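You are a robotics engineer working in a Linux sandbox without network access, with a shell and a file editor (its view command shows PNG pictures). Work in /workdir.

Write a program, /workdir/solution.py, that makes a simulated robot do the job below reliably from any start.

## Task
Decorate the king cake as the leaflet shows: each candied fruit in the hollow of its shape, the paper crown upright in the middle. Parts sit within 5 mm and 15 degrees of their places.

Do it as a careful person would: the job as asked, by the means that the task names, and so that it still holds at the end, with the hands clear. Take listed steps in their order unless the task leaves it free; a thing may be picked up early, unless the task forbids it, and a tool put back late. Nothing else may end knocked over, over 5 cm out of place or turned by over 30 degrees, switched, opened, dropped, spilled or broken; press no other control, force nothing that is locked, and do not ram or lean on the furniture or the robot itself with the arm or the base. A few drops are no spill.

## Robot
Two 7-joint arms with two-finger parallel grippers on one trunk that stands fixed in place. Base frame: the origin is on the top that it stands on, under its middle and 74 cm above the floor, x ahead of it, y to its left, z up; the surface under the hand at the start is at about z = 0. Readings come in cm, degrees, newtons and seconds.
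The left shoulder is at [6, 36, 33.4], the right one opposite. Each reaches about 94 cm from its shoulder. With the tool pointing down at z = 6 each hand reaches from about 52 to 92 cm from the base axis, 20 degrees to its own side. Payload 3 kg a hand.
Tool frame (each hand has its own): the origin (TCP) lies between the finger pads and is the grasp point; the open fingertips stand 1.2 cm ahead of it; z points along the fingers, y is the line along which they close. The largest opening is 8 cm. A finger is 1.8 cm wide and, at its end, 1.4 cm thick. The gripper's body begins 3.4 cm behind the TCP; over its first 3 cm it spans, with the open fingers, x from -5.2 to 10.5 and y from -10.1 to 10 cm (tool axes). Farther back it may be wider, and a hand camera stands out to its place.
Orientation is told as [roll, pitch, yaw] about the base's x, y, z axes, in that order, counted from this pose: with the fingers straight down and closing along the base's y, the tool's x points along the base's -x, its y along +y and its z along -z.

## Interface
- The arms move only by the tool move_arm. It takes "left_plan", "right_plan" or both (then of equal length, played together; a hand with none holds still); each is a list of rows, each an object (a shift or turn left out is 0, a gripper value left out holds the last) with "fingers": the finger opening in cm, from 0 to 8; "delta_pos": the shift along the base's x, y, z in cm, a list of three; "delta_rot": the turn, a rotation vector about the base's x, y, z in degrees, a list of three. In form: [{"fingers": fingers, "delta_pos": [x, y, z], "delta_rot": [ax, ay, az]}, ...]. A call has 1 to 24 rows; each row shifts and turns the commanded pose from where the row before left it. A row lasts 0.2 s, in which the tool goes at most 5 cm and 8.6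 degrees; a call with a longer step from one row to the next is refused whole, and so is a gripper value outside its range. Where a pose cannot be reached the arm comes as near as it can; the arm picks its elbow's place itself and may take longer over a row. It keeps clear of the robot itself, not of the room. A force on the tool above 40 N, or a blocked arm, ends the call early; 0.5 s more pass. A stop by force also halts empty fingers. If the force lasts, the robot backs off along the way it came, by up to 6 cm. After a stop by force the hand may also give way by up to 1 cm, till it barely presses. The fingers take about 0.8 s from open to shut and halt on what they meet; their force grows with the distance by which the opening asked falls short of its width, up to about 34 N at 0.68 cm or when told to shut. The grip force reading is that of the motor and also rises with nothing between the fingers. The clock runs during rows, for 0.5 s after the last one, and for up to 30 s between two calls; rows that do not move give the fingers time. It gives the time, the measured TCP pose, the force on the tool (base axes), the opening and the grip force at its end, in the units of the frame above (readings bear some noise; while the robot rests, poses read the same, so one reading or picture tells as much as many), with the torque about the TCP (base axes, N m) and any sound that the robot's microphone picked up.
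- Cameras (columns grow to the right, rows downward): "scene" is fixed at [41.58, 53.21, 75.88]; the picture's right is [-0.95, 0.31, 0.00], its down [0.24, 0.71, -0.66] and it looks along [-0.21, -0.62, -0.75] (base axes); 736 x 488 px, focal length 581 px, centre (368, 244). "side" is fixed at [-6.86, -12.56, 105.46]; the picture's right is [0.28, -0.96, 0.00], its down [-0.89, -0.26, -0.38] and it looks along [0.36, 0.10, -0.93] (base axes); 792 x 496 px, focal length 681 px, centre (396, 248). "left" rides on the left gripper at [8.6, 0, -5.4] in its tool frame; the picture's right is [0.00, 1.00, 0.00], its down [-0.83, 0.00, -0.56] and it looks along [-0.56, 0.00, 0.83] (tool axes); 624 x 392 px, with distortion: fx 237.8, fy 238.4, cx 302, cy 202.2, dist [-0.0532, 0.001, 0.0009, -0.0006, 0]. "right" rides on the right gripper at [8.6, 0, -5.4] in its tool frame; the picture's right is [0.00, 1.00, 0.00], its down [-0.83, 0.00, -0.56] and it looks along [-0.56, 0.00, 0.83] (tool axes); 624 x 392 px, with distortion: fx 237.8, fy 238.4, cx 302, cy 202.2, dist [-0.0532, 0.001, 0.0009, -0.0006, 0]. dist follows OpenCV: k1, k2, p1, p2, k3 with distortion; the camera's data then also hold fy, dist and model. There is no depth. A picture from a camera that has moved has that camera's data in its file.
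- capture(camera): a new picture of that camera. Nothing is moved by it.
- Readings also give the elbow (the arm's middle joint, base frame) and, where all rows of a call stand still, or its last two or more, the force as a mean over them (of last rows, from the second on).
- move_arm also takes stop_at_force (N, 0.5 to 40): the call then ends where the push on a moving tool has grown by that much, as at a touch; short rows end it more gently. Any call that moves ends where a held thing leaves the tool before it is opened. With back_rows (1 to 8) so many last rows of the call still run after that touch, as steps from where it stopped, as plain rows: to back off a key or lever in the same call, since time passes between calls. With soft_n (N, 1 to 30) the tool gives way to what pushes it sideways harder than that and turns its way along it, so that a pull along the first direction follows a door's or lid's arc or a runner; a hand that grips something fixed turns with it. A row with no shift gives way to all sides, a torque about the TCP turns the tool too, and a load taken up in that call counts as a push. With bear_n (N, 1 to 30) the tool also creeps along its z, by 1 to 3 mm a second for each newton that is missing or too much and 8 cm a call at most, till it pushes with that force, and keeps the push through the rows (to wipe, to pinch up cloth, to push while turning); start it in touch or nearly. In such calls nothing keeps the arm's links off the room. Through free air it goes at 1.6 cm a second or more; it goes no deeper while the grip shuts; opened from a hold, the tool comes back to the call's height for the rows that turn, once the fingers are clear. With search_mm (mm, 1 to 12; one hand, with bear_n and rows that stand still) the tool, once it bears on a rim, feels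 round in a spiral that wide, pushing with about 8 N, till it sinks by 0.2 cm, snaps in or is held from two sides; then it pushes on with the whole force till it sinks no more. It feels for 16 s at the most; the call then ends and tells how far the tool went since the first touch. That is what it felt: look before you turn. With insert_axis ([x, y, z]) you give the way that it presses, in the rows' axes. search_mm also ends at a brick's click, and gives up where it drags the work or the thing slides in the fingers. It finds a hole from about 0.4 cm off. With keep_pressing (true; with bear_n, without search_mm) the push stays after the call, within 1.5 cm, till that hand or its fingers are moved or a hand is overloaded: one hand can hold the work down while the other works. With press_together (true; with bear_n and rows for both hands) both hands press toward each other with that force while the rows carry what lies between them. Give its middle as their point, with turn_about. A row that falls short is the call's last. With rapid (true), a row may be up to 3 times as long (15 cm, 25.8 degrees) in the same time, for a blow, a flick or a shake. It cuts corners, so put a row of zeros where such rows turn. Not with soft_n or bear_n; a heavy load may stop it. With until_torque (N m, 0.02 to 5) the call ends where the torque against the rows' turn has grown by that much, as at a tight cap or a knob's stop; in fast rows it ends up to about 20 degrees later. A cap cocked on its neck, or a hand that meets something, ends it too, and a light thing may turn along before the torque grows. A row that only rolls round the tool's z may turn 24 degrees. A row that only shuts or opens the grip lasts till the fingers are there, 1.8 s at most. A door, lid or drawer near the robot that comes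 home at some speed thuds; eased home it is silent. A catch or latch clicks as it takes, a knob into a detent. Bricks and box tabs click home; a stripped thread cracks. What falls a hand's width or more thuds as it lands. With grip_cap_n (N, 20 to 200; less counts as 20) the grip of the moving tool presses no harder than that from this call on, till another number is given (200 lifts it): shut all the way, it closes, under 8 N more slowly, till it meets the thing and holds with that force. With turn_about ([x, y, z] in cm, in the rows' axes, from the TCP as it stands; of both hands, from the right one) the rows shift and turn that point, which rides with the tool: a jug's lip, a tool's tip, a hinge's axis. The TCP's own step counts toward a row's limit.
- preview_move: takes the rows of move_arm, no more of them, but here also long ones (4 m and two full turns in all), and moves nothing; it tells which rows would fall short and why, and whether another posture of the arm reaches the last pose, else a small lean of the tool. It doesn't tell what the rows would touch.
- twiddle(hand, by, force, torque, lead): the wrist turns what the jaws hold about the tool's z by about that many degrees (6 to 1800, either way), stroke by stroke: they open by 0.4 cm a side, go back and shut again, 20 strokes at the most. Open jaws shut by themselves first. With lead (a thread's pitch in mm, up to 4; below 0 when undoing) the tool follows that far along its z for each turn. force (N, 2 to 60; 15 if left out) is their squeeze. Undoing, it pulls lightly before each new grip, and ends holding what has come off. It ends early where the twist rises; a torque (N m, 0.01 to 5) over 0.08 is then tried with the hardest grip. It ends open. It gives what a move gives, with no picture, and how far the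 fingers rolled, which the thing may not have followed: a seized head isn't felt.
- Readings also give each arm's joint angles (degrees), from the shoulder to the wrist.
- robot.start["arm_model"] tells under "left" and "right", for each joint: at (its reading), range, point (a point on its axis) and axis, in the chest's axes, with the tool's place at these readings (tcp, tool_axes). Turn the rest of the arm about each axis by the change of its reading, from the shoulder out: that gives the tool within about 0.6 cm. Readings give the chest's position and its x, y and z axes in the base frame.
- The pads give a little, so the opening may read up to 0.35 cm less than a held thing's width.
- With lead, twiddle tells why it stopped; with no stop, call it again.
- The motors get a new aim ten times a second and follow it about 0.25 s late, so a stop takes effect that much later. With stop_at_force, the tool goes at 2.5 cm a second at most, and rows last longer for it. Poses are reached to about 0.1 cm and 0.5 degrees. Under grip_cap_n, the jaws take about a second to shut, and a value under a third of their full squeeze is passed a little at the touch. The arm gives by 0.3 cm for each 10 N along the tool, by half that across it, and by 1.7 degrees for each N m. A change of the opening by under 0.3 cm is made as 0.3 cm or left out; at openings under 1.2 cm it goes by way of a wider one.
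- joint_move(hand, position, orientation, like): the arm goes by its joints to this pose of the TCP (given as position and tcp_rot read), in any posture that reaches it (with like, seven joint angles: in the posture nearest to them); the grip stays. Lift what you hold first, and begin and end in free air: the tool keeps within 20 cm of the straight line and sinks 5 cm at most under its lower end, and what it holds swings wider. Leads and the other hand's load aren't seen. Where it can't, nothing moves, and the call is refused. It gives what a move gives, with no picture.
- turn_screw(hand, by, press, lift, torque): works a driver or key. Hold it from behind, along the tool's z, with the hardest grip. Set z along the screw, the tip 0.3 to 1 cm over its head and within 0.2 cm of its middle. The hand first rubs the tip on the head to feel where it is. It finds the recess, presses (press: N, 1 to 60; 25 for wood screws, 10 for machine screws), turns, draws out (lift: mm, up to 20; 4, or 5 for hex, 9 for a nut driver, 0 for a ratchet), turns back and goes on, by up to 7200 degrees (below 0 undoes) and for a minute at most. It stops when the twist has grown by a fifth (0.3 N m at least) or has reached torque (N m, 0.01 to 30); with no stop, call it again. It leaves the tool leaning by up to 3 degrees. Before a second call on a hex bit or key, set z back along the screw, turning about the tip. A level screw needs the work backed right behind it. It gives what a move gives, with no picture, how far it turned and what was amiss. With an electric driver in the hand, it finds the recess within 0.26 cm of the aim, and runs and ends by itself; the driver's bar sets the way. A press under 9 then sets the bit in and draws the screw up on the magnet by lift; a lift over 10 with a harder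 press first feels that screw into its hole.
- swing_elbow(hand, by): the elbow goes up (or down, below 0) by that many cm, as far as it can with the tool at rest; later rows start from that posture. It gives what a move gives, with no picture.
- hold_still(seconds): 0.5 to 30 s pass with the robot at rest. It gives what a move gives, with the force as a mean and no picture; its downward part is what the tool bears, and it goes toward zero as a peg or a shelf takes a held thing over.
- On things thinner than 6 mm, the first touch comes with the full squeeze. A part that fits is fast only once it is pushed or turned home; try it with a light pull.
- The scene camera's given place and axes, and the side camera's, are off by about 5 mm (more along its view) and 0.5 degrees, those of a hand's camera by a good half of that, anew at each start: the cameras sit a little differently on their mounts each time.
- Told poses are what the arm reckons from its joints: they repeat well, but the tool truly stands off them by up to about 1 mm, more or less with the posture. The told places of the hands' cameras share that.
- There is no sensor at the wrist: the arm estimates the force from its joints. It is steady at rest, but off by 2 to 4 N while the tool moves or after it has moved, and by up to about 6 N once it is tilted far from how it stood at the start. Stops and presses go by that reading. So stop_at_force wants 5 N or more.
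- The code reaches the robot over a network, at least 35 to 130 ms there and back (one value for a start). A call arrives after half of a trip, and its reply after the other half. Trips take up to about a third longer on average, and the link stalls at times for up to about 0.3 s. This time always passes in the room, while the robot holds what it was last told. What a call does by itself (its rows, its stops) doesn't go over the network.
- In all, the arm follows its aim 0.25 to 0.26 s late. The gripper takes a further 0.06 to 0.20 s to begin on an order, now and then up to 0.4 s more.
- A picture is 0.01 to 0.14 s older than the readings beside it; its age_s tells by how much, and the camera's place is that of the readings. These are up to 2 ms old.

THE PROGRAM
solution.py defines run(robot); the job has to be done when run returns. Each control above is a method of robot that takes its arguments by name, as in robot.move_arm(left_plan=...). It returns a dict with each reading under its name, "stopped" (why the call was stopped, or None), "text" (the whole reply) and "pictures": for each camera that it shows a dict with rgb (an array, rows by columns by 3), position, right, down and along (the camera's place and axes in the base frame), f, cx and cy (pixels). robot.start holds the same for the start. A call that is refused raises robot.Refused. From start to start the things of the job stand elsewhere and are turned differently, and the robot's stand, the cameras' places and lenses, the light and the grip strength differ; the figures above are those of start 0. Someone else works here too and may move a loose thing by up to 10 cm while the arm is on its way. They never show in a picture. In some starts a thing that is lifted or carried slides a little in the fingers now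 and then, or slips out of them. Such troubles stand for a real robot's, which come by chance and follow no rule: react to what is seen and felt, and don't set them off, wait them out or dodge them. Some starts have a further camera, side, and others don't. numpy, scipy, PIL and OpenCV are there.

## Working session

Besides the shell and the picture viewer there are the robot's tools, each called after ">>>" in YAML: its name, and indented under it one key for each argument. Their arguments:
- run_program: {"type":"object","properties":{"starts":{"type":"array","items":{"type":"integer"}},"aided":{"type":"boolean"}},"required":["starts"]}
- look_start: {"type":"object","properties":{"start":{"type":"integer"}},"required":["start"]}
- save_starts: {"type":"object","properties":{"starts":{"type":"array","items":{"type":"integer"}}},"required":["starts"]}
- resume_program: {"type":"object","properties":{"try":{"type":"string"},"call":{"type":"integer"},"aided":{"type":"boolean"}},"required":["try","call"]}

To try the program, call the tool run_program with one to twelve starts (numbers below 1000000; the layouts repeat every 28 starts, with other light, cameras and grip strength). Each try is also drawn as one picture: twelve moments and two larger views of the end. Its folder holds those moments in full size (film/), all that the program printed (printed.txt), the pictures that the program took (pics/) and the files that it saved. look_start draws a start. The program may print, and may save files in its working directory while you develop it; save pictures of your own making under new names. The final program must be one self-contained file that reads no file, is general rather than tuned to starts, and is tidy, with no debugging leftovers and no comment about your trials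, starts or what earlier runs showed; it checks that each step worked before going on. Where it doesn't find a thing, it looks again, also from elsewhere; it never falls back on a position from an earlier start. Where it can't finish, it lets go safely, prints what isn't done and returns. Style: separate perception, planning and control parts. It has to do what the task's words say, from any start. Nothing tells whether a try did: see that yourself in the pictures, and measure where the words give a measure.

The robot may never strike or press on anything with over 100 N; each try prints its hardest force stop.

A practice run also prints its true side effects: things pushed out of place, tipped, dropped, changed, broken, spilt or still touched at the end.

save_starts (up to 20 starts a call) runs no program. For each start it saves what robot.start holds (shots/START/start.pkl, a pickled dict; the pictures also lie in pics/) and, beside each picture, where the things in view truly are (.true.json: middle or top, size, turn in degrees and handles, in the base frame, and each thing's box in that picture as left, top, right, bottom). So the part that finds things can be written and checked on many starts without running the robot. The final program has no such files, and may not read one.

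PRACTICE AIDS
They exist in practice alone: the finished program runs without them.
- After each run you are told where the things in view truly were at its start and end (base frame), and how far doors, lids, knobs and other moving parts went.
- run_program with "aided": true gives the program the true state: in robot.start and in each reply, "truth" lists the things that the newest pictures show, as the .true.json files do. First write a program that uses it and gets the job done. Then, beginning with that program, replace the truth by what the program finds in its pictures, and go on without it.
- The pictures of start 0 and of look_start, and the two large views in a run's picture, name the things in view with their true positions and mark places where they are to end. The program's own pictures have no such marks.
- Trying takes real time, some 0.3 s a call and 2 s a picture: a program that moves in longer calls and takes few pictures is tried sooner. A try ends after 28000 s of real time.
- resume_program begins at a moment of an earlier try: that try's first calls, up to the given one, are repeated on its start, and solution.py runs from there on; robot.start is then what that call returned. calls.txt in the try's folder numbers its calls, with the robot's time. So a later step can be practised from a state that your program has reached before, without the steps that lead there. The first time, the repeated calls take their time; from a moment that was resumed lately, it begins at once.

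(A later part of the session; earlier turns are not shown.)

```bash
cd /workdir && cat src/d_control.py && cat src/e_job.py
```

```text
# ======================================================================================
# Control
# ======================================================================================

ROWS_PER_CALL = 24
TOUCH_FORCE = 7.0
LEAST_SQUEEZE = 1.0
DEEPER_BITES = (0.0, 0.15, 0.3)


class Mishap(Exception):
    """A step did not work as planned."""


class Blocked(Mishap):
    """A move did not get to its end."""


class Declined(Blocked):
    """The robot refused a move, and nothing has moved."""


class Slipped(Mishap):
    """The fingers have lost their part."""


def plan_rows(pose, points, rot, step):
    """Rows that lead from a pose straight through the points, turning on the way to the first."""
    position, turn, rows = pose[0], np.degrees(turns_between(pose[1], rot)), []
    for point in points:
        count = int(np.ceil(max(np.linalg.norm(point - position) / step, np.linalg.norm(turn) / 6, 0.01)))
        rows += [{"delta_pos": ((point - position) / count).tolist(), "delta_rot": (turn / count).tolist()}] * count
        position, turn = point, np.zeros(3)
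    return rows


class Hands:
    """Moves the arms, works the fingers and keeps the latest readings."""

    def __init__(self, robot):
        self.robot, self.reply = robot, robot.start
        self.aims = {hand: self.pose(hand) for hand in HANDS}

    def pose(self, hand):
        return tool_pose(self.reply, hand)

    def posture(self, hand):
        return np.radians(self.reply[f"{hand}_joint angles"])

    def opening(self, hand):
        return self.reply[f"{hand}_opening"]

    def squeeze(self, hand):
        return self.reply[f"{hand}_grip_force"]

    def is_holding(self, hand):
        return self.squeeze(hand) > LEAST_SQUEEZE / 2

    def picture(self, camera):
        return self.robot.capture(camera=camera)["pictures"][camera]

    def move(self, hand, points, rot=None, step=2.5, feel=False):
        """Leads the TCP straight through the points; the turn is made on the way to the first."""
        rot = self.aims[hand][1] if rot is None else rot
        guard = {"stop_at_force": TOUCH_FORCE} if feel else {}

        def drive():
            rows = plan_rows(self.aims[hand], points, rot, step)
            for first in range(0, len(rows), ROWS_PER_CALL):
                self.call("move_arm", **{f"{hand}_plan": rows[first:first + ROWS_PER_CALL]}, **guard)
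                if self.reply["stopped"]:
                    break

        self.arrive(hand, points[-1], rot, drive)

    def joint_move(self, hand, position, rot, posture):
        orientation = Rotation.from_matrix(rot @ TOOL_DOWN).as_euler("xyz", degrees=True)
        self.arrive(hand, position, rot, lambda: self.call(
            "joint_move", hand=hand, position=position.tolist(), orientation=orientation.tolist(),
            like=np.degrees(posture).tolist()))

    def arrive(self, hand, position, rot, drive):
        """Drives to a pose and checks it. Where a loss is told but the fingers still hold, it drives on."""
        for _ in range(4):
            drive()
            there, there_rot = self.pose(hand)
            miss = np.linalg.norm(there - position) + 8 * np.linalg.norm(turns_between(there_rot, rot))
            stopped = self.reply["stopped"]
            self.aims[hand] = (position, rot) if miss < 0.4 and not stopped else (there, there_rot)
            if "left the tool" not in (stopped or ""):
                break
            if not self.is_holding(hand):
                raise Slipped(f"the {hand} hand has lost its part")
        if stopped or miss > 1.0:
            raise Blocked(f"the {hand} hand did not get there: {stopped or 'it fell short'}")

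    def set_fingers(self, hand, opening):
        """Orders an opening, and once more if a stop has halted the empty fingers."""
        for _ in range(2):
            if abs(self.opening(hand) - opening) > 0.05:
                self.call("move_arm", **{f"{hand}_plan": [{"fingers": round(float(opening), 2)}]})
            if not self.reply["stopped"] or self.is_holding(hand):
                return

    def grip_gently(self, hand, kind, span):
        """Shuts the fingers just under the span, a little tighter at each try, till they hold the part."""
        wide = self.opening(hand)
        for deeper in DEEPER_BITES:
            self.set_fingers(hand, span - kind.bite - deeper)
            if self.squeeze(hand) > LEAST_SQUEEZE:
                return
            self.set_fingers(hand, wide)
        raise Mishap("the fingers met nothing")

    def call(self, control, **arguments):
        try:
            self.reply = getattr(self.robot, control)(**arguments)
        except self.robot.Refused as refusal:
            raise Declined(f"{control} was refused: {refusal}") from refusal


# ======================================================================================
# The job
# ======================================================================================

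TRIES_PER_STEP = 10
TRIES_PER_PLACE = 5
OVERVIEW_DISTANCE = 40.0
TABLE_VIEW_DISTANCE = 30.0
CAKE_VIEW_DISTANCES = (28.0, 24.0, 20.0)
CLOSE_VIEW_DISTANCE = 18.0


class Rig:
    """The robot in its scene: it goes by the planner's routes and takes views for the perception."""

    def __init__(self, robot):
        self.start = robot.start
        self.scene = Scene()
        self.hands = Hands(robot)
        self.planner = Planner(robot.start, self.scene)
        self.eyes = Perception(self.scene, robot.start)
        self.loads = {}     # the part that a hand holds, in its tool frame

    def look(self, camera):
        return self.eyes.view(self.hands.picture(camera), camera, self.hands.reply)

    def travel(self, hand, goal):
        """Brings the arm into a posture along a clear route."""
        if np.abs(self.hands.posture(hand) - goal).max() < 0.06:
            return
        points = hand_points(self.hands.opening(hand), self.loads.get(hand))
        stops = self.planner.route(hand, self.hands.posture(hand), goal, self.hands.posture(other_hand(hand)), points)
        if stops is None:
            raise Blocked(f"the {hand} arm has no clear route")
        for stop in stops:
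            self.swing(hand, stop)

    def swing(self, hand, goal, splits=2):
        """A straight joint move, made in halves where the robot refuses the whole."""
        _, _, position, rot = self.planner.arms[hand].frames(goal)
        try:
            self.hands.joint_move(hand, position[0], rot[0], goal)
        except Blocked as blocked:
            if not (splits and isinstance(blocked, Declined)):
                self.planner.shun(hand, goal)
                raise
            self.swing(hand, (self.hands.posture(hand) + goal) / 2, splits - 1)
            self.swing(hand, goal, splits - 1)

    def park(self, hand):
        self.travel(hand, self.planner.rest[hand])

    def rise(self, hand, level):
        position, _ = self.hands.aims[hand]
        if position[2] < level - 0.3:
            with suppress(Mishap):
                self.hands.move(hand, [np.append(position[:2], level)])

    def look_from(self, hand, viewpoints):
        """A view from the first of the viewpoints that the arm gets to, and that viewpoint's bearing."""
        for _, bearing, posture in viewpoints[:4]:
            with suppress(Blocked):
                self.park(other_hand(hand))
                self.travel(hand, posture)
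                return self.look(hand), bearing
        raise Mishap(f"the {hand} hand has no place to look from")

    def look_at(self, point, distance, hands=None):
        """A view of the point from the hand that has it easiest."""
        options = {hand: self.planner.viewpoints(hand, point, distance) for hand in hands or self.planner.working_hands}
        hand = min(options, key=lambda hand: options[hand][0][0] if options[hand] else np.inf)
        return self.look_from(hand, options[hand])[0]

    @property
    def cake_middle(self):
        return np.append(self.scene.cake.xy, CAKE_TOP)


class Survey(Rig):
    """Finds the things of the job."""

    def survey(self):
        views = [self.eyes.view(self.start["pictures"][hand], hand, self.start) for hand in HANDS]
        for hand in HANDS:
            self.rise(hand, HIGH_LEVEL)
            views.append(self.look(hand))
        self.map_table(views)
        for hand in HANDS:
            with suppress(Blocked):
                self.park(hand)
        parked = [self.look(camera) for camera in self.start["pictures"]]
        views += parked + [self.find_cake(parked)]
        self.map_table(views)
        self.enlist_hands([], views)
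        if not self.planner.working_hands:
            raise Mishap("no hand gets a good view of the cake")
        for side in (1, -1):
            with suppress(Mishap):
                views.append(self.look_at(np.append(self.scene.cake.xy + [0, 29 * side], 0), TABLE_VIEW_DISTANCE))
        self.map_table(views)
        for view in views[:-3:-1]:
            self.eyes.spot_parts(view)

    def map_table(self, views):
        self.eyes.map_table(views)
        self.planner.choose_rest()

    def find_cake(self, views):
        """Looks for the cake in the views, then along the table, till a view from above confirms it. Gives that."""
        for lookout in [None, *self.planner.lookouts(np.array([30.0, 0.0, 0.0]))]:
            with suppress(Mishap):
                if lookout is not None:
                    views = [self.look_at(lookout, OVERVIEW_DISTANCE)]
                if self.eyes.find_cake(views):
                    overview = self.look_at(self.cake_middle, OVERVIEW_DISTANCE)
                    if self.eyes.find_cake([overview], self.scene.cake):
                        return overview
            self.scene.cake = None
        raise Mishap("the cake is not to be seen")

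    def enlist_hands(self, calibrated, views):
        """Only a hand whose camera is calibrated is given work."""
        self.planner.working_hands = [hand for hand in HANDS if hand in calibrated or self.calibrate(hand, views)]

    def calibrate(self, hand, views):
        """Fits the cake and the hand's camera to views from bearings as far apart as the arm allows."""
        bearings = []

        def price(viewpoint):
            return viewpoint[0] - 2.5 * min((abs(wrap(viewpoint[1] - bearing)) for bearing in bearings), default=0)

        for distance in CAKE_VIEW_DISTANCES:
            with suppress(Mishap):
                viewpoints = self.planner.viewpoints(hand, self.cake_middle, distance)
                view, bearing = self.look_from(hand, sorted(viewpoints, key=price))
                views.append(view)
                if self.eyes.fit_cake(view, calibrate=True):
                    bearings.append(bearing)
        return len(bearings) >= 2

    def follow_cake(self, hands=None):
        """Looks at the cake from above and, if it has moved, takes its pose anew. Gives the view."""
        for distance in (CAKE_VIEW_DISTANCES[1], TABLE_VIEW_DISTANCE, OVERVIEW_DISTANCE):
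            view = self.look_at(self.cake_middle, distance, hands)
            if not self.eyes.cake_has_moved(view):
                return view
            if self.eyes.find_cake([view], self.scene.cake) and self.eyes.fit_cake(view, calibrate=False):
                return view
        raise Mishap("the cake is not to be seen")

    def look_round(self, point):
        view = self.look_at(point, TABLE_VIEW_DISTANCE - 4)
        self.eyes.follow_dishes(view)
        self.eyes.spot_parts(view)

    def search(self, kind, near):
        """Looks round the table, beginning at a point, till there is a part of the kind for each empty seat."""
        for point in self.planner.lookouts(near):
            if len(self.scene.loose_parts(kind)) >= len(self.scene.empty_seats(kind)):
                return
            with suppress(Mishap):
                self.look_round(point)


class Job(Survey):
    """Works through the leaflet's steps and checks each of them."""

    def __init__(self, robot):
        super().__init__(robot)
        self.last_seen = {}     # for each kind, where the part that was handled last has been

    # ---- taking a part ---------------------------------------------------------------

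    def choose_transfer(self, kind):
        postures = {hand: self.hands.posture(hand) for hand in HANDS}
        task = self.scene.loose_parts(kind), self.scene.empty_seats(kind), postures
        for option in self.planner.options(*task):
            if self.planner.has_routes(option, postures[option.pick.hold.hand]):
                return option
        return None

    def pick_up(self, part, reach):
        """Closes in on the part, looking at each stage, and lifts it."""
        hand, kind = reach.hold.hand, part.kind
        self.last_seen[kind] = part.foot
        self.park(other_hand(hand))
        self.hands.set_fingers(hand, reach.opening)
        self.travel(hand, reach.posture)
        self.sight(part, reach, leeway=1.2)
        position, rot = reach.pose(part)
        above = max(kind.height, FIG.height) + 0.5 - kind.grip_level
        self.hands.move(hand, [np.append(position[:2], self.hands.aims[hand][0][2]), position + above * UP], rot)
        self.sight(part, reach, leeway=0.8)
        position, rot = reach.pose(part)
        self.hands.move(hand, [position + above * UP, position], rot, feel=True)
        if not self.eyes.is_there(self.look(hand), part):
            raise Mishap(f"the {kind.name} is not between the fingers")
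        self.hands.grip_gently(hand, kind, reach.hold.span(kind))
        self.loads[hand] = reach.hold.load(part, self.hands.pose(hand))
        self.scene.parts.remove(part)
        self.hands.move(hand, [hover_over(position, kind)], step=2.0)
        self.check_load(self.look(hand), hand)

    def sight(self, part, reach, leeway):
        """Looks at the part and its neighbours again, and makes sure that the reach still suits."""
        hand = reach.hold.hand
        view = self.look(hand)
        if not self.eyes.measure(view, part, leeway):
            self.scene.parts.remove(part)
            self.rise(hand, HOVER + 2)
            self.look_round(part.foot)
            raise Mishap(f"the {part.kind.name} is not where it was")
        self.eyes.spot_parts(view, but=part)
        if not self.planner.is_clear(reach, part):
            raise Mishap(f"there is no room for the fingers at the {part.kind.name}")

    def check_load(self, view, hand):
        """Makes sure that the hand still holds its part, and measures how it lies in the fingers now."""
        load = self.loads[hand]
        seen = self.eyes.measure_held(view, self.hands.pose(hand), load)
        if not (self.hands.is_holding(hand) or seen and load.kind is CROWN):
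            del self.loads[hand]
            self.last_seen[load.kind] = self.hands.pose(hand)[0] * [1, 1, 0]
            raise Mishap(f"the {load.kind.name} has slipped out of the fingers")
        self.loads[hand] = seen or load

    # ---- setting it down -------------------------------------------------------------

    def deliver(self, hand, seat, reach):
        """Sets the held part down as planned or, failing that, in another way or place."""
        watch_cake = True
        for _ in range(TRIES_PER_PLACE):
            try:
                return self.set_down(hand, seat, reach, watch_cake)
            except Mishap as mishap:
                if hand not in self.loads:
                    raise
                self.rise(hand, HOVER + 2)
                self.check_load(self.look(hand), hand)
                print(f"Trying again: {mishap}.")
                if isinstance(mishap, Blocked):
                    self.planner.shun(hand, reach.posture)
                elif not isinstance(mishap, Slipped):
                    self.follow_cake([hand])
                    watch_cake = False
                seat, reach = next(self.planner.places_for(seat, reach.hold), (seat, reach))
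        raise Mishap(f"the {seat.kind.name} could not be set down")

    def set_down(self, hand, seat, reach, watch_cake):
        self.travel(hand, reach.posture)
        position, rot = self.aim_load(hand, seat, reach, watch_cake)
        self.hands.move(hand, [np.append(position[:2], self.hands.aims[hand][0][2]), position + 1.2 * UP], rot, 1.5)
        position, rot = self.aim_load(hand, seat, reach, watch_cake)
        self.hands.move(hand, [position + 1.2 * UP, position], rot, feel=True)
        self.hands.set_fingers(hand, reach.opening)
        part = replace(seat, doubt=0.15)
        if seat.kind is CROWN:
            part.rot = turn_z(replace(seat, rot=rot @ self.loads[hand].rot).yaw)
        self.scene.parts.append(part)
        self.last_seen[seat.kind] = seat.foot
        del self.loads[hand]
        self.hands.move(hand, [hover_over(position, seat.kind) + UP], step=1.5)
        if not (self.eyes.measure(self.look(hand), part) and part.sits_in(seat)):
            self.examine(part)

    def aim_load(self, hand, seat, reach, watch_cake):
        """Looks at the held part and the cake. Gives the pose in which to let the part go."""
        view = self.look(hand)
        self.check_load(view, hand)
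        if watch_cake and seat in self.scene.seats and self.eyes.cake_has_moved(view):
            raise Mishap("the cake is not where it was")
        return reach.release_pose(self.loads[hand], seat)

    def examine(self, part):
        """Measures a doubtful part from close above, and forgets it if it is not there."""
        view = self.look_at(part.middle, CLOSE_VIEW_DISTANCE)
        part.doubt = np.inf
        if not self.eyes.measure(view, part, 1.5, np.pi / 2):
            self.scene.parts.remove(part)
            self.eyes.spot_parts(view)

    def let_go(self, hand):
        """Lowers what the hand still holds onto the table, off the cake, and lets go."""
        position, rot = self.hands.pose(hand)
        load = self.loads.pop(hand)
        foot = place = position + rot @ load.foot
        with suppress(Mishap):
            if self.scene.is_on_cake(foot):
                place = min((spot.foot for spot in self.planner.free_spots(load.kind)),
                            key=lambda spot: np.linalg.norm(spot - foot), default=foot)
            way = [np.append(place[:2], level) + position - foot for level in (foot[2], self.scene.level_under(place))]
            self.hands.move(hand, way, feel=True)
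        self.hands.set_fingers(hand, self.hands.opening(hand) + 0.7)
        self.last_seen[load.kind] = place * [1, 1, 0]

    def recover(self):
        """Leaves both hands empty and up."""
        for hand in HANDS:
            if hand in self.loads:
                with suppress(Mishap):
                    self.rise(hand, HOVER)
                    self.check_load(self.look(hand), hand)
                    self.let_go(hand)
            self.rise(hand, HOVER + 2)

    # ---- the whole -------------------------------------------------------------------

    def carry_out(self, transfer):
        hand = transfer.pick.hold.hand
        try:
            self.pick_up(transfer.part, transfer.pick)
        except Blocked:
            self.planner.shun(hand, transfer.pick.posture)
            raise
        self.deliver(hand, transfer.seat, transfer.place)

    def do_step(self, kind):
        """Brings parts of the kind to their seats till all are filled, or nothing more can be done."""
        looked_again = False
        for _ in range(TRIES_PER_STEP):
            self.search(kind, self.last_seen.get(kind, self.cake_middle - [0, 45, CAKE_TOP]))
            if not (self.scene.empty_seats(kind) and self.scene.loose_parts(kind)):
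                return
            transfer = self.choose_transfer(kind)
            if not transfer and looked_again:
                print(f"No hand can bring the {kind.name} to its place now.")
                return
            try:
                if transfer:
                    self.carry_out(transfer)
                else:
                    looked_again = True
                    self.enlist_hands(self.planner.working_hands, [])
                    self.look_round(self.scene.loose_parts(kind)[0].foot)
            except Mishap as mishap:
                print(f"Trying again: {mishap}.")
                self.recover()

    def inspect(self):
        """Checks from above that all that was set down on the cake still sits in its place."""
        view = self.follow_cake()
        for part in self.eyes.landmark_parts():
            if not (self.eyes.measure(view, part, 0.5) and self.scene.is_seated(part)):
                self.examine(part)

    def undone(self):
        return [kind for kind in LEAFLET_STEPS if self.scene.empty_seats(kind)]

    def decorate(self):
        self.survey()
        for steps in (LEAFLET_STEPS[:-1], LEAFLET_STEPS, LEAFLET_STEPS):
            for kind in steps:
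                self.do_step(kind)
            with suppress(Mishap):
                self.inspect()
            if not self.undone():
                return

    def run(self):
        try:
            self.decorate()
        except Mishap as mishap:
            print(f"Giving up: {mishap}.")
        self.recover()
        for hand in HANDS:
            with suppress(Blocked):
                self.park(hand)
        for kind in self.undone():
            print(f"Not done: {len(self.scene.empty_seats(kind))} x {kind.name}.")
        if not self.scene.seats:
            print("Not done: nothing is on the cake.")
        elif not self.undone():
            print("The cake is decorated.")


def run(robot):
    Job(robot).run()
```

```bash
cd /workdir && sed -n 70,450p src/c_planning.py
```

```text
        reached[busy] = False
        return q, reached

    @staticmethod
    def _least_step(effect, error):
        normal = effect.transpose(0, 2, 1) @ effect + 0.5 * np.eye(6)
        return (effect @ np.linalg.solve(normal, error[:, :, None]))[:, :, 0]

    def seeds(self, position, rot):
        """Rough elbow-up postures for each pose, with the elbow swung by different amounts."""
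        offset = position - 15 * rot[:, :, 2] - self.shoulder
        bearing = np.arctan2(offset[:, 1], offset[:, 0])
        stretch = np.hypot(offset[:, 0], offset[:, 1])
        seeds = []
        for swing in np.radians([0, 35, -35, 75, -75]):
            q = np.zeros((len(position), 7))
            q[:, 0], q[:, 2] = self.sense * bearing - swing, swing
            q[:, 1] = np.radians(np.interp(stretch, [25, 45, 80], [-35, -5, 60]))
            q[:, 3] = np.radians(np.interp(stretch, [25, 55, 80], [165, 130, 50]))
            q[:, 5] = np.pi - q[:, 1] - q[:, 3]
            _, axes, _, tool = self.frames(q)
            roll = np.arctan2(np.sum(np.cross(tool[:, :, 1], rot[:, :, 1]) * axes[:, 6], 1),
                              np.sum(tool[:, :, 1] * rot[:, :, 1], 1))
            middle = (self.low[6] + self.high[6]) / 2
            q[:, 6] = middle + wrap(roll - middle)
            seeds.append(np.clip(q, self.low + JOINT_MARGIN, self.high - JOINT_MARGIN))
        return np.stack(seeds, 1)

    def strain(self, q):
        """A cost that grows near the joints' ends and with a twisted upper arm or forearm."""
        room = np.degrees(np.minimum(q - self.low, self.high - q))
        twist = q[:, [2, 4]] ** 2
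        return (np.clip(1 - room / 14, 0, None) ** 2).sum(1) * 3 + (0.45 * twist + 0.35 * twist ** 2).sum(1)

    def balls(self, q):
        """Centres and radii of balls that cover the moving links, and the tool's pose."""
        points, axes, tcp, tool = self.frames(q)
        shoulder, upper, elbow, wrist = points[:, 1], points[:, 2], points[:, 3], points[:, 5]
        along = axes[:, 4] * np.sign(np.sum(axes[:, 4] * (wrist - elbow), 1, keepdims=True))
        fore, side, back = wrist - 38.4 * along, axes[:, 5], -tool[:, :, 2]
        balls = [(shoulder + 7 * axes[:, 1], 6.2), (shoulder - 7 * axes[:, 1], 6.2),
                 (0.55 * shoulder + 0.45 * upper, 6.5), (0.25 * shoulder + 0.75 * upper, 6.5),
                 (elbow + 5.5 * axes[:, 3], 6.2), (elbow - 5.5 * axes[:, 3], 6.2), (elbow, 6.5),
                 (fore + 7 * along, 6.5), (fore + 14 * along, 6.2), (fore + 20 * along + 3 * side, 5.5),
                 (fore + 26 * along + 8 * side, 4.0), (fore + 32 * along + 8.5 * side, 4.5),
                 (wrist + 7.5 * side, 5.6), (wrist, 5.4),
                 (tcp + 25 * back, 5.0), (tcp + 19.5 * back, 5.0), (tcp + 14 * back, 4.7),
                 (tcp + 13 * back - 6 * tool[:, :, 0], 2.8)]
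        return np.stack([b[0] for b in balls], 1), np.array([b[1] for b in balls]), tcp, tool


SHOULDER_BALLS = 4    # the first balls of an arm: shoulder and upper arm
UPPER_BALLS = 7       # those and the elbow
WRIST_BALLS = 7       # the last balls
HAND_CORNERS = np.array([(0, -10.1, -3.4), (0, 10.1, -3.4), (0, -10.1, -9.5), (0, 10.1, -9.5), (12, 0, -5.8)])


def hand_points(opening, load=None):
    """Points on the fingers, the gripper's body, its camera and its load, in the tool frame."""
    inner = opening / 2
    fingers = [(x, sign * (inner + y), z)
               for z, thick in ((FINGERTIP, 1.4), (0.0, 1.7), (-1.6, 2.1))
               for y in (0, thick) for x in (-FINGER_HALF_WIDTH, 0, FINGER_HALF_WIDTH) for sign in (-1, 1)]
    underside = [(x, y, -3.4) for x in (-3.1, -1.5, 0, 1.9) for y in np.linspace(-10.1, 10.1, 13)]
    flanks = [(x, y, z) for x, z in ((-3.2, -5.5), (3.0, -5.5), (-3.4, -9.5), (3.2, -9.5))
              for y in np.linspace(-10.1, 10.1, 5)]
    camera = [(x, y, z) for x, z in ((6.8, -6.2), (8.6, -4.8), (10.5, -3.6), (12.0, -5.8), (8.5, -8.5))
              for y in (-2.3, 0, 2.3)]
    clamp = [(x, y, z) for x, z in ((-4.2, -4.9), (-5.2, -6.4)) for y in (-3.5, -1.75, 0, 1.75, 3.5)]
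    return np.array(fingers + underside + flanks + camera + clamp + (list(load.points()[::4]) if load else []))


@dataclass
class Solid:
    """A box with rounded edges; with ring > 0, that box swept round its z axis."""
    centre: np.ndarray
    half: np.ndarray
    rounding: float = 0.0
    rot: np.ndarray = field(default_factory=lambda: np.eye(3))
    ring: float = 0.0
    roomy: float = 1.0      # a gap this wide counts as ample

    def distance(self, points):
        local = (points - self.centre) @ self.rot
        if self.ring:
            local[..., 0] = np.hypot(local[..., 0], local[..., 1]) - self.ring
            local[..., 1] = 0
        over = np.abs(local) - self.half
        outside = np.maximum(over, 0)
        deepest = np.maximum(np.maximum(over[..., 0], over[..., 1]), over[..., 2])
        return np.sqrt(np.einsum("...i,...i", outside, outside)) + np.minimum(deepest, 0) - self.rounding


def gaps(solids, points, radii=0.0):
    """For each set of balls, its least gap to the solids, in units of an ample gap (3 at most)."""
    middle = points.mean(1)
    spread = (np.linalg.norm(points - middle[:, None], axis=2) + radii).max(1)
    least = np.full(len(points), 3.0)
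    for solid in solids:
        near = solid.distance(middle) - spread < 3 * solid.roomy
        if near.any():
            gap = (solid.distance(points[near]) - radii).min(1) / solid.roomy
            least[near] = np.minimum(least[near], gap)
    return least


def post(start, end, radius, roomy):
    start, end = np.array(start, float), np.array(end, float)
    rot = Rotation.align_vectors([end - start], [UP])[0].as_matrix()
    return Solid((start + end) / 2, UP * np.linalg.norm(end - start) / 2, radius, rot, roomy=roomy)


def block(flat, centre, half, rounding, roomy):
    return Solid(flat.to_base(centre), np.array(half, float), rounding, turn_z(flat.yaw), roomy=roomy)


def part_solid(part):
    kind = part.kind
    if kind.is_round:
        return Solid(part.middle, np.array([kind.width / 4, 0, kind.height / 2]) - [0.4, 0, 0.4], 0.55,
                     part.rot, ring=kind.width / 4, roomy=0.6)
    half = np.array([kind.length, kind.width, kind.height]) / 2
    return Solid(part.middle, half - 0.3, 0.45, part.rot, roomy=0.6)


def corner(x, y, top):
    """All that lies ahead of x and to the left of y, up to a height."""
    return Solid(np.array([x + WIDE, y + WIDE, 0]), np.array([WIDE, WIDE, top]), roomy=2)


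def room_solids(scene):
    """The walls, the leaflet, the robot's middle post and where other things may stand, each with a safety gap."""
    solids = [Solid(np.array([-28 - WIDE, 0, 0]), np.full(3, WIDE), roomy=3),
              Solid(np.array([0, 0, 10.5]), np.array([8.0, 2.7, 2.7]), 0.8, roomy=2),
              Solid(np.array([0, 0, 4.0]), np.array([2.5, 0, 4.0]), 0.8, ring=2.5, roomy=2),
              post((0, 0, 12), (-22, 0, 90), 4.0, 2)]
    if np.isfinite(scene.far_edge):
        solids.append(Solid(np.array([scene.far_edge + WIDE, 0, 0]), np.full(3, WIDE), 1.0, roomy=3))
        solids.append(Solid(np.array([0, scene.right_edge - WIDE, 0]), np.full(3, WIDE), 1.0, roomy=3))
    if np.isfinite(scene.left_edge):
        solids.append(corner(CLUTTER_FRONT, scene.left_edge, CLUTTER_HEIGHT))
    is_mapped = scene.leaflets and np.isfinite(scene.left_edge)
    solids.append(corner(scene.cake.xy[0] + PLATE_RADIUS if scene.cake else CLUTTER_FRONT,
                         scene.left_edge if is_mapped else -WIDE, LEAFLET_HEIGHT + 1))
    slope, lean = LEAFLET_HEIGHT / np.cos(LEAFLET_LEAN), turn_y(LEAFLET_LEAN)
    for leaflet in scene.leaflets:
        solids.append(Solid(leaflet.to_base(lean @ [1.5, 0, slope / 2]),
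                            np.array([1.5, LEAFLET_WIDTH / 2, slope / 2]), 1.2, turn_z(leaflet.yaw) @ lean, roomy=2))
        solids.append(block(leaflet, (LEAFLET_DEPTH - 5, 0, 9), (5, LEAFLET_WIDTH / 2, 9), 1.2, 2))
    return solids


def floor_solids(scene):
    """The table, the dishes' floors and the plate."""
    solids = [Solid(-WIDE * UP, np.full(3, WIDE), 0.1, roomy=0.15)]
    solids += [block(dish, (0, 0, 0), (DISH_SIZE[0] / 2, DISH_SIZE[1] / 2, DISH_FLOOR), 0.1, 0.15)
               for dish in scene.dishes]
    if scene.cake:
        solids.append(Solid(np.append(scene.cake.xy, 0), np.array([PLATE_RADIUS / 2, 0, PLATE_TOP]), 0.1,
                            ring=PLATE_RADIUS / 2, roomy=0.15))
    return solids


def rim_solids(scene):
    """The dishes' rims and the cake."""
    solids, long, short = [], DISH_SIZE[0] / 2, DISH_SIZE[1] / 2
    for dish, side in itertools.product(scene.dishes, (-1, 1)):
        solids.append(block(dish, (side * (long - 0.5), 0, 0), (0.4, short, DISH_RIM - 0.1), 0.25, 0.4))
        solids.append(block(dish, (0, side * (short - 0.5), 0), (long, 0.4, DISH_RIM - 0.1), 0.25, 0.4))
    if scene.cake:
        section = np.array([CAKE_HALF_WIDTH + 0.05 - CAKE_ROUNDING, 0, CAKE_TOP + 0.1 - CAKE_ROUNDING])
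        solids.append(Solid(np.append(scene.cake.xy, 0), section, CAKE_ROUNDING, ring=HOLLOW_RING, roomy=0.3))
    return solids


def base_solids(arm):
    x, y, top = arm.shoulder
    return [post((x, y, 0), (x, y, 7), 8.6, 1.5), post((x, y, 10), (x, y, top), 7.0, 1.5),
            Solid(np.array([x - 7, y, 3]), np.array([8.5, 9.0, 4.0]), 1.0, roomy=1.5)]


@dataclass(frozen=True)
class Hold:
    """How a hand holds a part: across it or by its ends, the tool leaning about the closing line."""
    hand: str
    lean_degrees: float
    by_ends: bool = False

    def span(self, kind):
        return kind.length - 0.1 if self.by_ends else kind.width

    def cost(self):
        return (abs(self.lean_degrees) / 14) ** 1.5 + 5.0 * self.by_ends

    def tool_in_part(self, kind, dodge):
        """The TCP and the tool's orientation in the part's frame."""
        lean, bank, skew = np.radians([self.lean_degrees, dodge.bank_degrees, dodge.skew_degrees])
        rot = turn_y(lean) @ TOOL_DOWN
        pad = rot @ [-1.1 * np.sin(lean), 0, FINGERTIP]
        low_corner = rot @ [-FINGER_HALF_WIDTH * np.sign(lean), 0, FINGERTIP]
        level = kind.grip_level - 0.25 * abs(np.sin(lean)) + 1.3 * abs(np.sin(bank))
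        about = turn_z(np.pi / 2 * self.by_ends + skew)
        tcp = turn_x(bank) @ [-pad[0], 0, -low_corner[2]] + level * UP
        return about @ tcp, about @ turn_x(bank) @ rot

    def load(self, part, pose):
        """The part in the tool frame once the fingers have centred it and squared it up."""
        position, rot = pose
        upright = rot.T @ part.rot if part.kind is CROWN else self.tool_in_part(part.kind, Dodge())[1].T
        middle = rot.T @ (part.middle - position) * [1, 0, 1]
        return Part(part.kind, middle - upright[:, 2] * part.kind.height / 2, upright)


@dataclass(frozen=True)
class Dodge:
    """A small departure from the plain way to take a part, for where room is short."""
    cost: float = 0.0
    slack: float = 1.3      # how much wider than the part the fingers come down
    bank_degrees: float = 0.0
    skew_degrees: float = 0.0


PLAIN = (Dodge(),)
DODGES = (Dodge(1.5, 0.7), Dodge(2.0, 1.3, 7), Dodge(2.0, 1.3, -7),
          Dodge(2.5, 1.4, 0, 18), Dodge(2.5, 1.4, 0, -18),
          *(Dodge(4.5, 1.4, bank, skew) for bank in (7, -7) for skew in (18, -18)))


@dataclass
class Reach:
    """A pose of the tool in the frame of a part or a seat, and the posture that hovers over it."""
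    hold: Hold
    tcp: np.ndarray
    tool: np.ndarray
    opening: float
    posture: np.ndarray
    cost: float

    def pose(self, target):
        return target.foot + target.rot @ self.tcp, target.rot @ self.tool

    def release_pose(self, load, seat):
        """The pose that puts a held part over the seat's middle, and no deeper than the seat."""
        position, rot = self.pose(seat)
        miss = seat.middle - (position + rot @ load.middle)
        return position + [miss[0], miss[1], max(miss[2], 0)], rot


@dataclass
class Transfer:
    part: Part
    seat: Part
    pick: Reach
    place: Reach
    onward: float = 0.0     # the cost of the transfer that this one prepares

    @property
    def cost(self):
        return self.pick.hold.cost() + self.pick.cost + self.place.cost

    @property
    def hardest(self):
        return max(self.cost, self.onward)


def hover_over(position, kind):
    """The point over the given TCP position from which it is approached."""
    level = HOVER + (2.2 if kind is CROWN else 0.0)
    return position + np.maximum(level - position[..., 2:], 3.5) * UP


def release_opening(kind, span):
    return span + (0.3 if kind is CROWN else 0.6)


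def gap_cost(gap):
    return np.where(gap > 0, 3 * np.clip(1 - gap / 1.5, 0, None) ** 2, np.inf)


class Planner:
    """Finds holds, postures and routes that keep clear of everything in the scene."""

    def __init__(self, start, scene):
        self.scene = scene
        self.arms = {hand: Arm(start, hand) for hand in HANDS}
        self.mounts = {hand: camera_mount(start, hand) for hand in HANDS}
        self.rest = {}
        self.working_hands = list(HANDS)
        self.shunned = {hand: np.zeros((0, 7)) for hand in HANDS}

    # ---- clearance -------------------------------------------------------------------

    def obstacles(self, without=None):
        parts = [part_solid(part) for part in self.scene.parts if part is not without]
        bases = [solid for arm in self.arms.values() for solid in base_solids(arm)]
        return room_solids(self.scene) + rim_solids(self.scene) + parts + bases

    def surroundings(self, without=None):
        return self.obstacles(without) + floor_solids(self.scene)

    def arm_solids(self, hand, posture):
        """An arm at rest, with the distance that the robot keeps from it."""
        centres, radii, tcp, tool = self.arms[hand].balls(posture)
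        radii = radii + np.where(np.arange(len(radii)) < 2, 9.0, 5.2)
        solids = [Solid(centre, np.zeros(3), radius, roomy=3) for centre, radius in zip(centres[0], radii)]
        return solids + [Solid(tcp[0] + tool[0] @ [4, 0, -4.5], np.array([7.5, 10, 5.5]), 5.2, tool[0], roomy=3)]

    @staticmethod
    def hand_gaps(solids, position, rot, points):
        return gaps(solids, position[:, None] + points @ rot.transpose(0, 2, 1))

    def arm_gaps(self, hand, q, other, points=None, without=None):
        """Least gap of the links, and of the given tool points, with the other arm at rest."""
        centres, radii, tcp, tool = self.arms[hand].balls(q)
        rival = self.arm_solids(other_hand(hand), other) if other is not None else []
        solids = self.surroundings(without) + rival
        least = np.minimum(gaps(room_solids(self.scene) + rival, centres[:, :UPPER_BALLS], radii[:UPPER_BALLS]),
                           gaps(solids, centres[:, UPPER_BALLS:], radii[UPPER_BALLS:]))
        least = np.minimum(least, self.fold_gaps(centres, radii, tcp, tool))
        if points is None:
            return np.minimum(least, self.hand_gaps(rival, tcp, tool, HAND_CORNERS))
        return np.minimum(least, self.hand_gaps(solids, tcp, tool, points))

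    @staticmethod
    def fold_gaps(centres, radii, tcp, tool):
        """Least gap of the wrist and the hand to the shoulder and upper arm of their own arm."""
        outer = np.hstack([centres[:, -WRIST_BALLS:], tcp[:, None] + HAND_CORNERS @ tool.transpose(0, 2, 1)])
        outer_radii = np.append(radii[-WRIST_BALLS:], np.zeros(len(HAND_CORNERS)))
        apart = np.linalg.norm(outer[:, :, None] - centres[:, None, :SHOULDER_BALLS], axis=3)
        return ((apart - outer_radii[:, None] - radii[:SHOULDER_BALLS]).min((1, 2)) - 2.5) / 4

    # ---- postures --------------------------------------------------------------------

    def postures(self, hand, position, rot, other, rise=None, without=None):
        """The best posture and its cost for each pose; with rise, that at so much over the pose."""
        arm = self.arms[hand]
        seeds = arm.seeds(position, rot)
        owner = np.repeat(np.arange(len(position)), seeds.shape[1])
        q, fine = arm.solve(seeds.reshape(-1, 7), position[owner], rot[owner])
        q, owner = q[fine], owner[fine]
        cost = np.zeros(len(q))
        for share in (0.0,) if rise is None else (0.0, 0.5, 1.0):
            if share and len(q):
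                q, fine = arm.solve(q, position[owner] + share * rise[owner, None] * UP, rot[owner], 8)
                q, owner, cost = q[fine], owner[fine], cost[fine]
            if len(q):
                cost = np.maximum(cost, arm.strain(q) + gap_cost(self.arm_gaps(hand, q, other, without=without)))
        cost[self.is_shunned(hand, q)] = np.inf
        best, best_cost = np.zeros((len(position), 7)), np.full(len(position), np.inf)
        for index in np.argsort(-cost):
            best[owner[index]], best_cost[owner[index]] = q[index], cost[index]
        return best, best_cost

    def shun(self, hand, posture):
        """Keeps later plans away from a posture that the robot would not take."""
        self.shunned[hand] = np.vstack([self.shunned[hand], posture])
        if self.is_shunned(hand, self.rest[hand][None])[0]:
            self.choose_rest()

    def is_shunned(self, hand, q):
        return (np.abs(q[:, None] - self.shunned[hand]).max(2, initial=0) < 0.2).any(1)

    def choose_rest(self):
        """For each arm a raised posture on its own side, out of the other one's way."""
        for hand, side in zip(HANDS, (1, -1)):
            options = list(itertools.product(np.radians(np.arange(-10, 91, 10)), (36, 44), (0, 0.5, -0.5)))
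            position = np.array([self.arms[hand].shoulder * [1, 1, 0] + heading(side * bearing) * stretch
                                 for bearing, stretch, _ in options]) + HIGH_LEVEL * UP
            rot = turn_z([side * bearing + roll * np.pi for bearing, _, roll in options]) @ TOOL_DOWN
            q, cost = self.postures(hand, position, rot, None)
            cost += gap_cost(self.hand_gaps(self.surroundings(), position, rot, hand_points(8.0)) - 0.5)
            away = side * (position[:, 1] - (self.scene.cake.xy[1] if self.scene.cake else 0))
            self.rest[hand] = q[np.argmin(cost - 0.15 * np.minimum(away, 52))]

    def viewpoints(self, hand, point, distance, slants_degrees=(5, 20, 34)):
        """Costs, bearings and postures from which the hand's camera sees the point from above, cheapest first."""
        offset, axes = self.mounts[hand]
        aim = axes @ [0, -np.sin(0.1), np.cos(0.1)]
        own_slant = np.arctan2(-aim[0], aim[2])
        bearing, slant = np.radians(list(itertools.product(range(0, 360, 30), slants_degrees))).T
        rot = turn_z(bearing) @ turn_y(own_slant - slant) @ TOOL_DOWN
```

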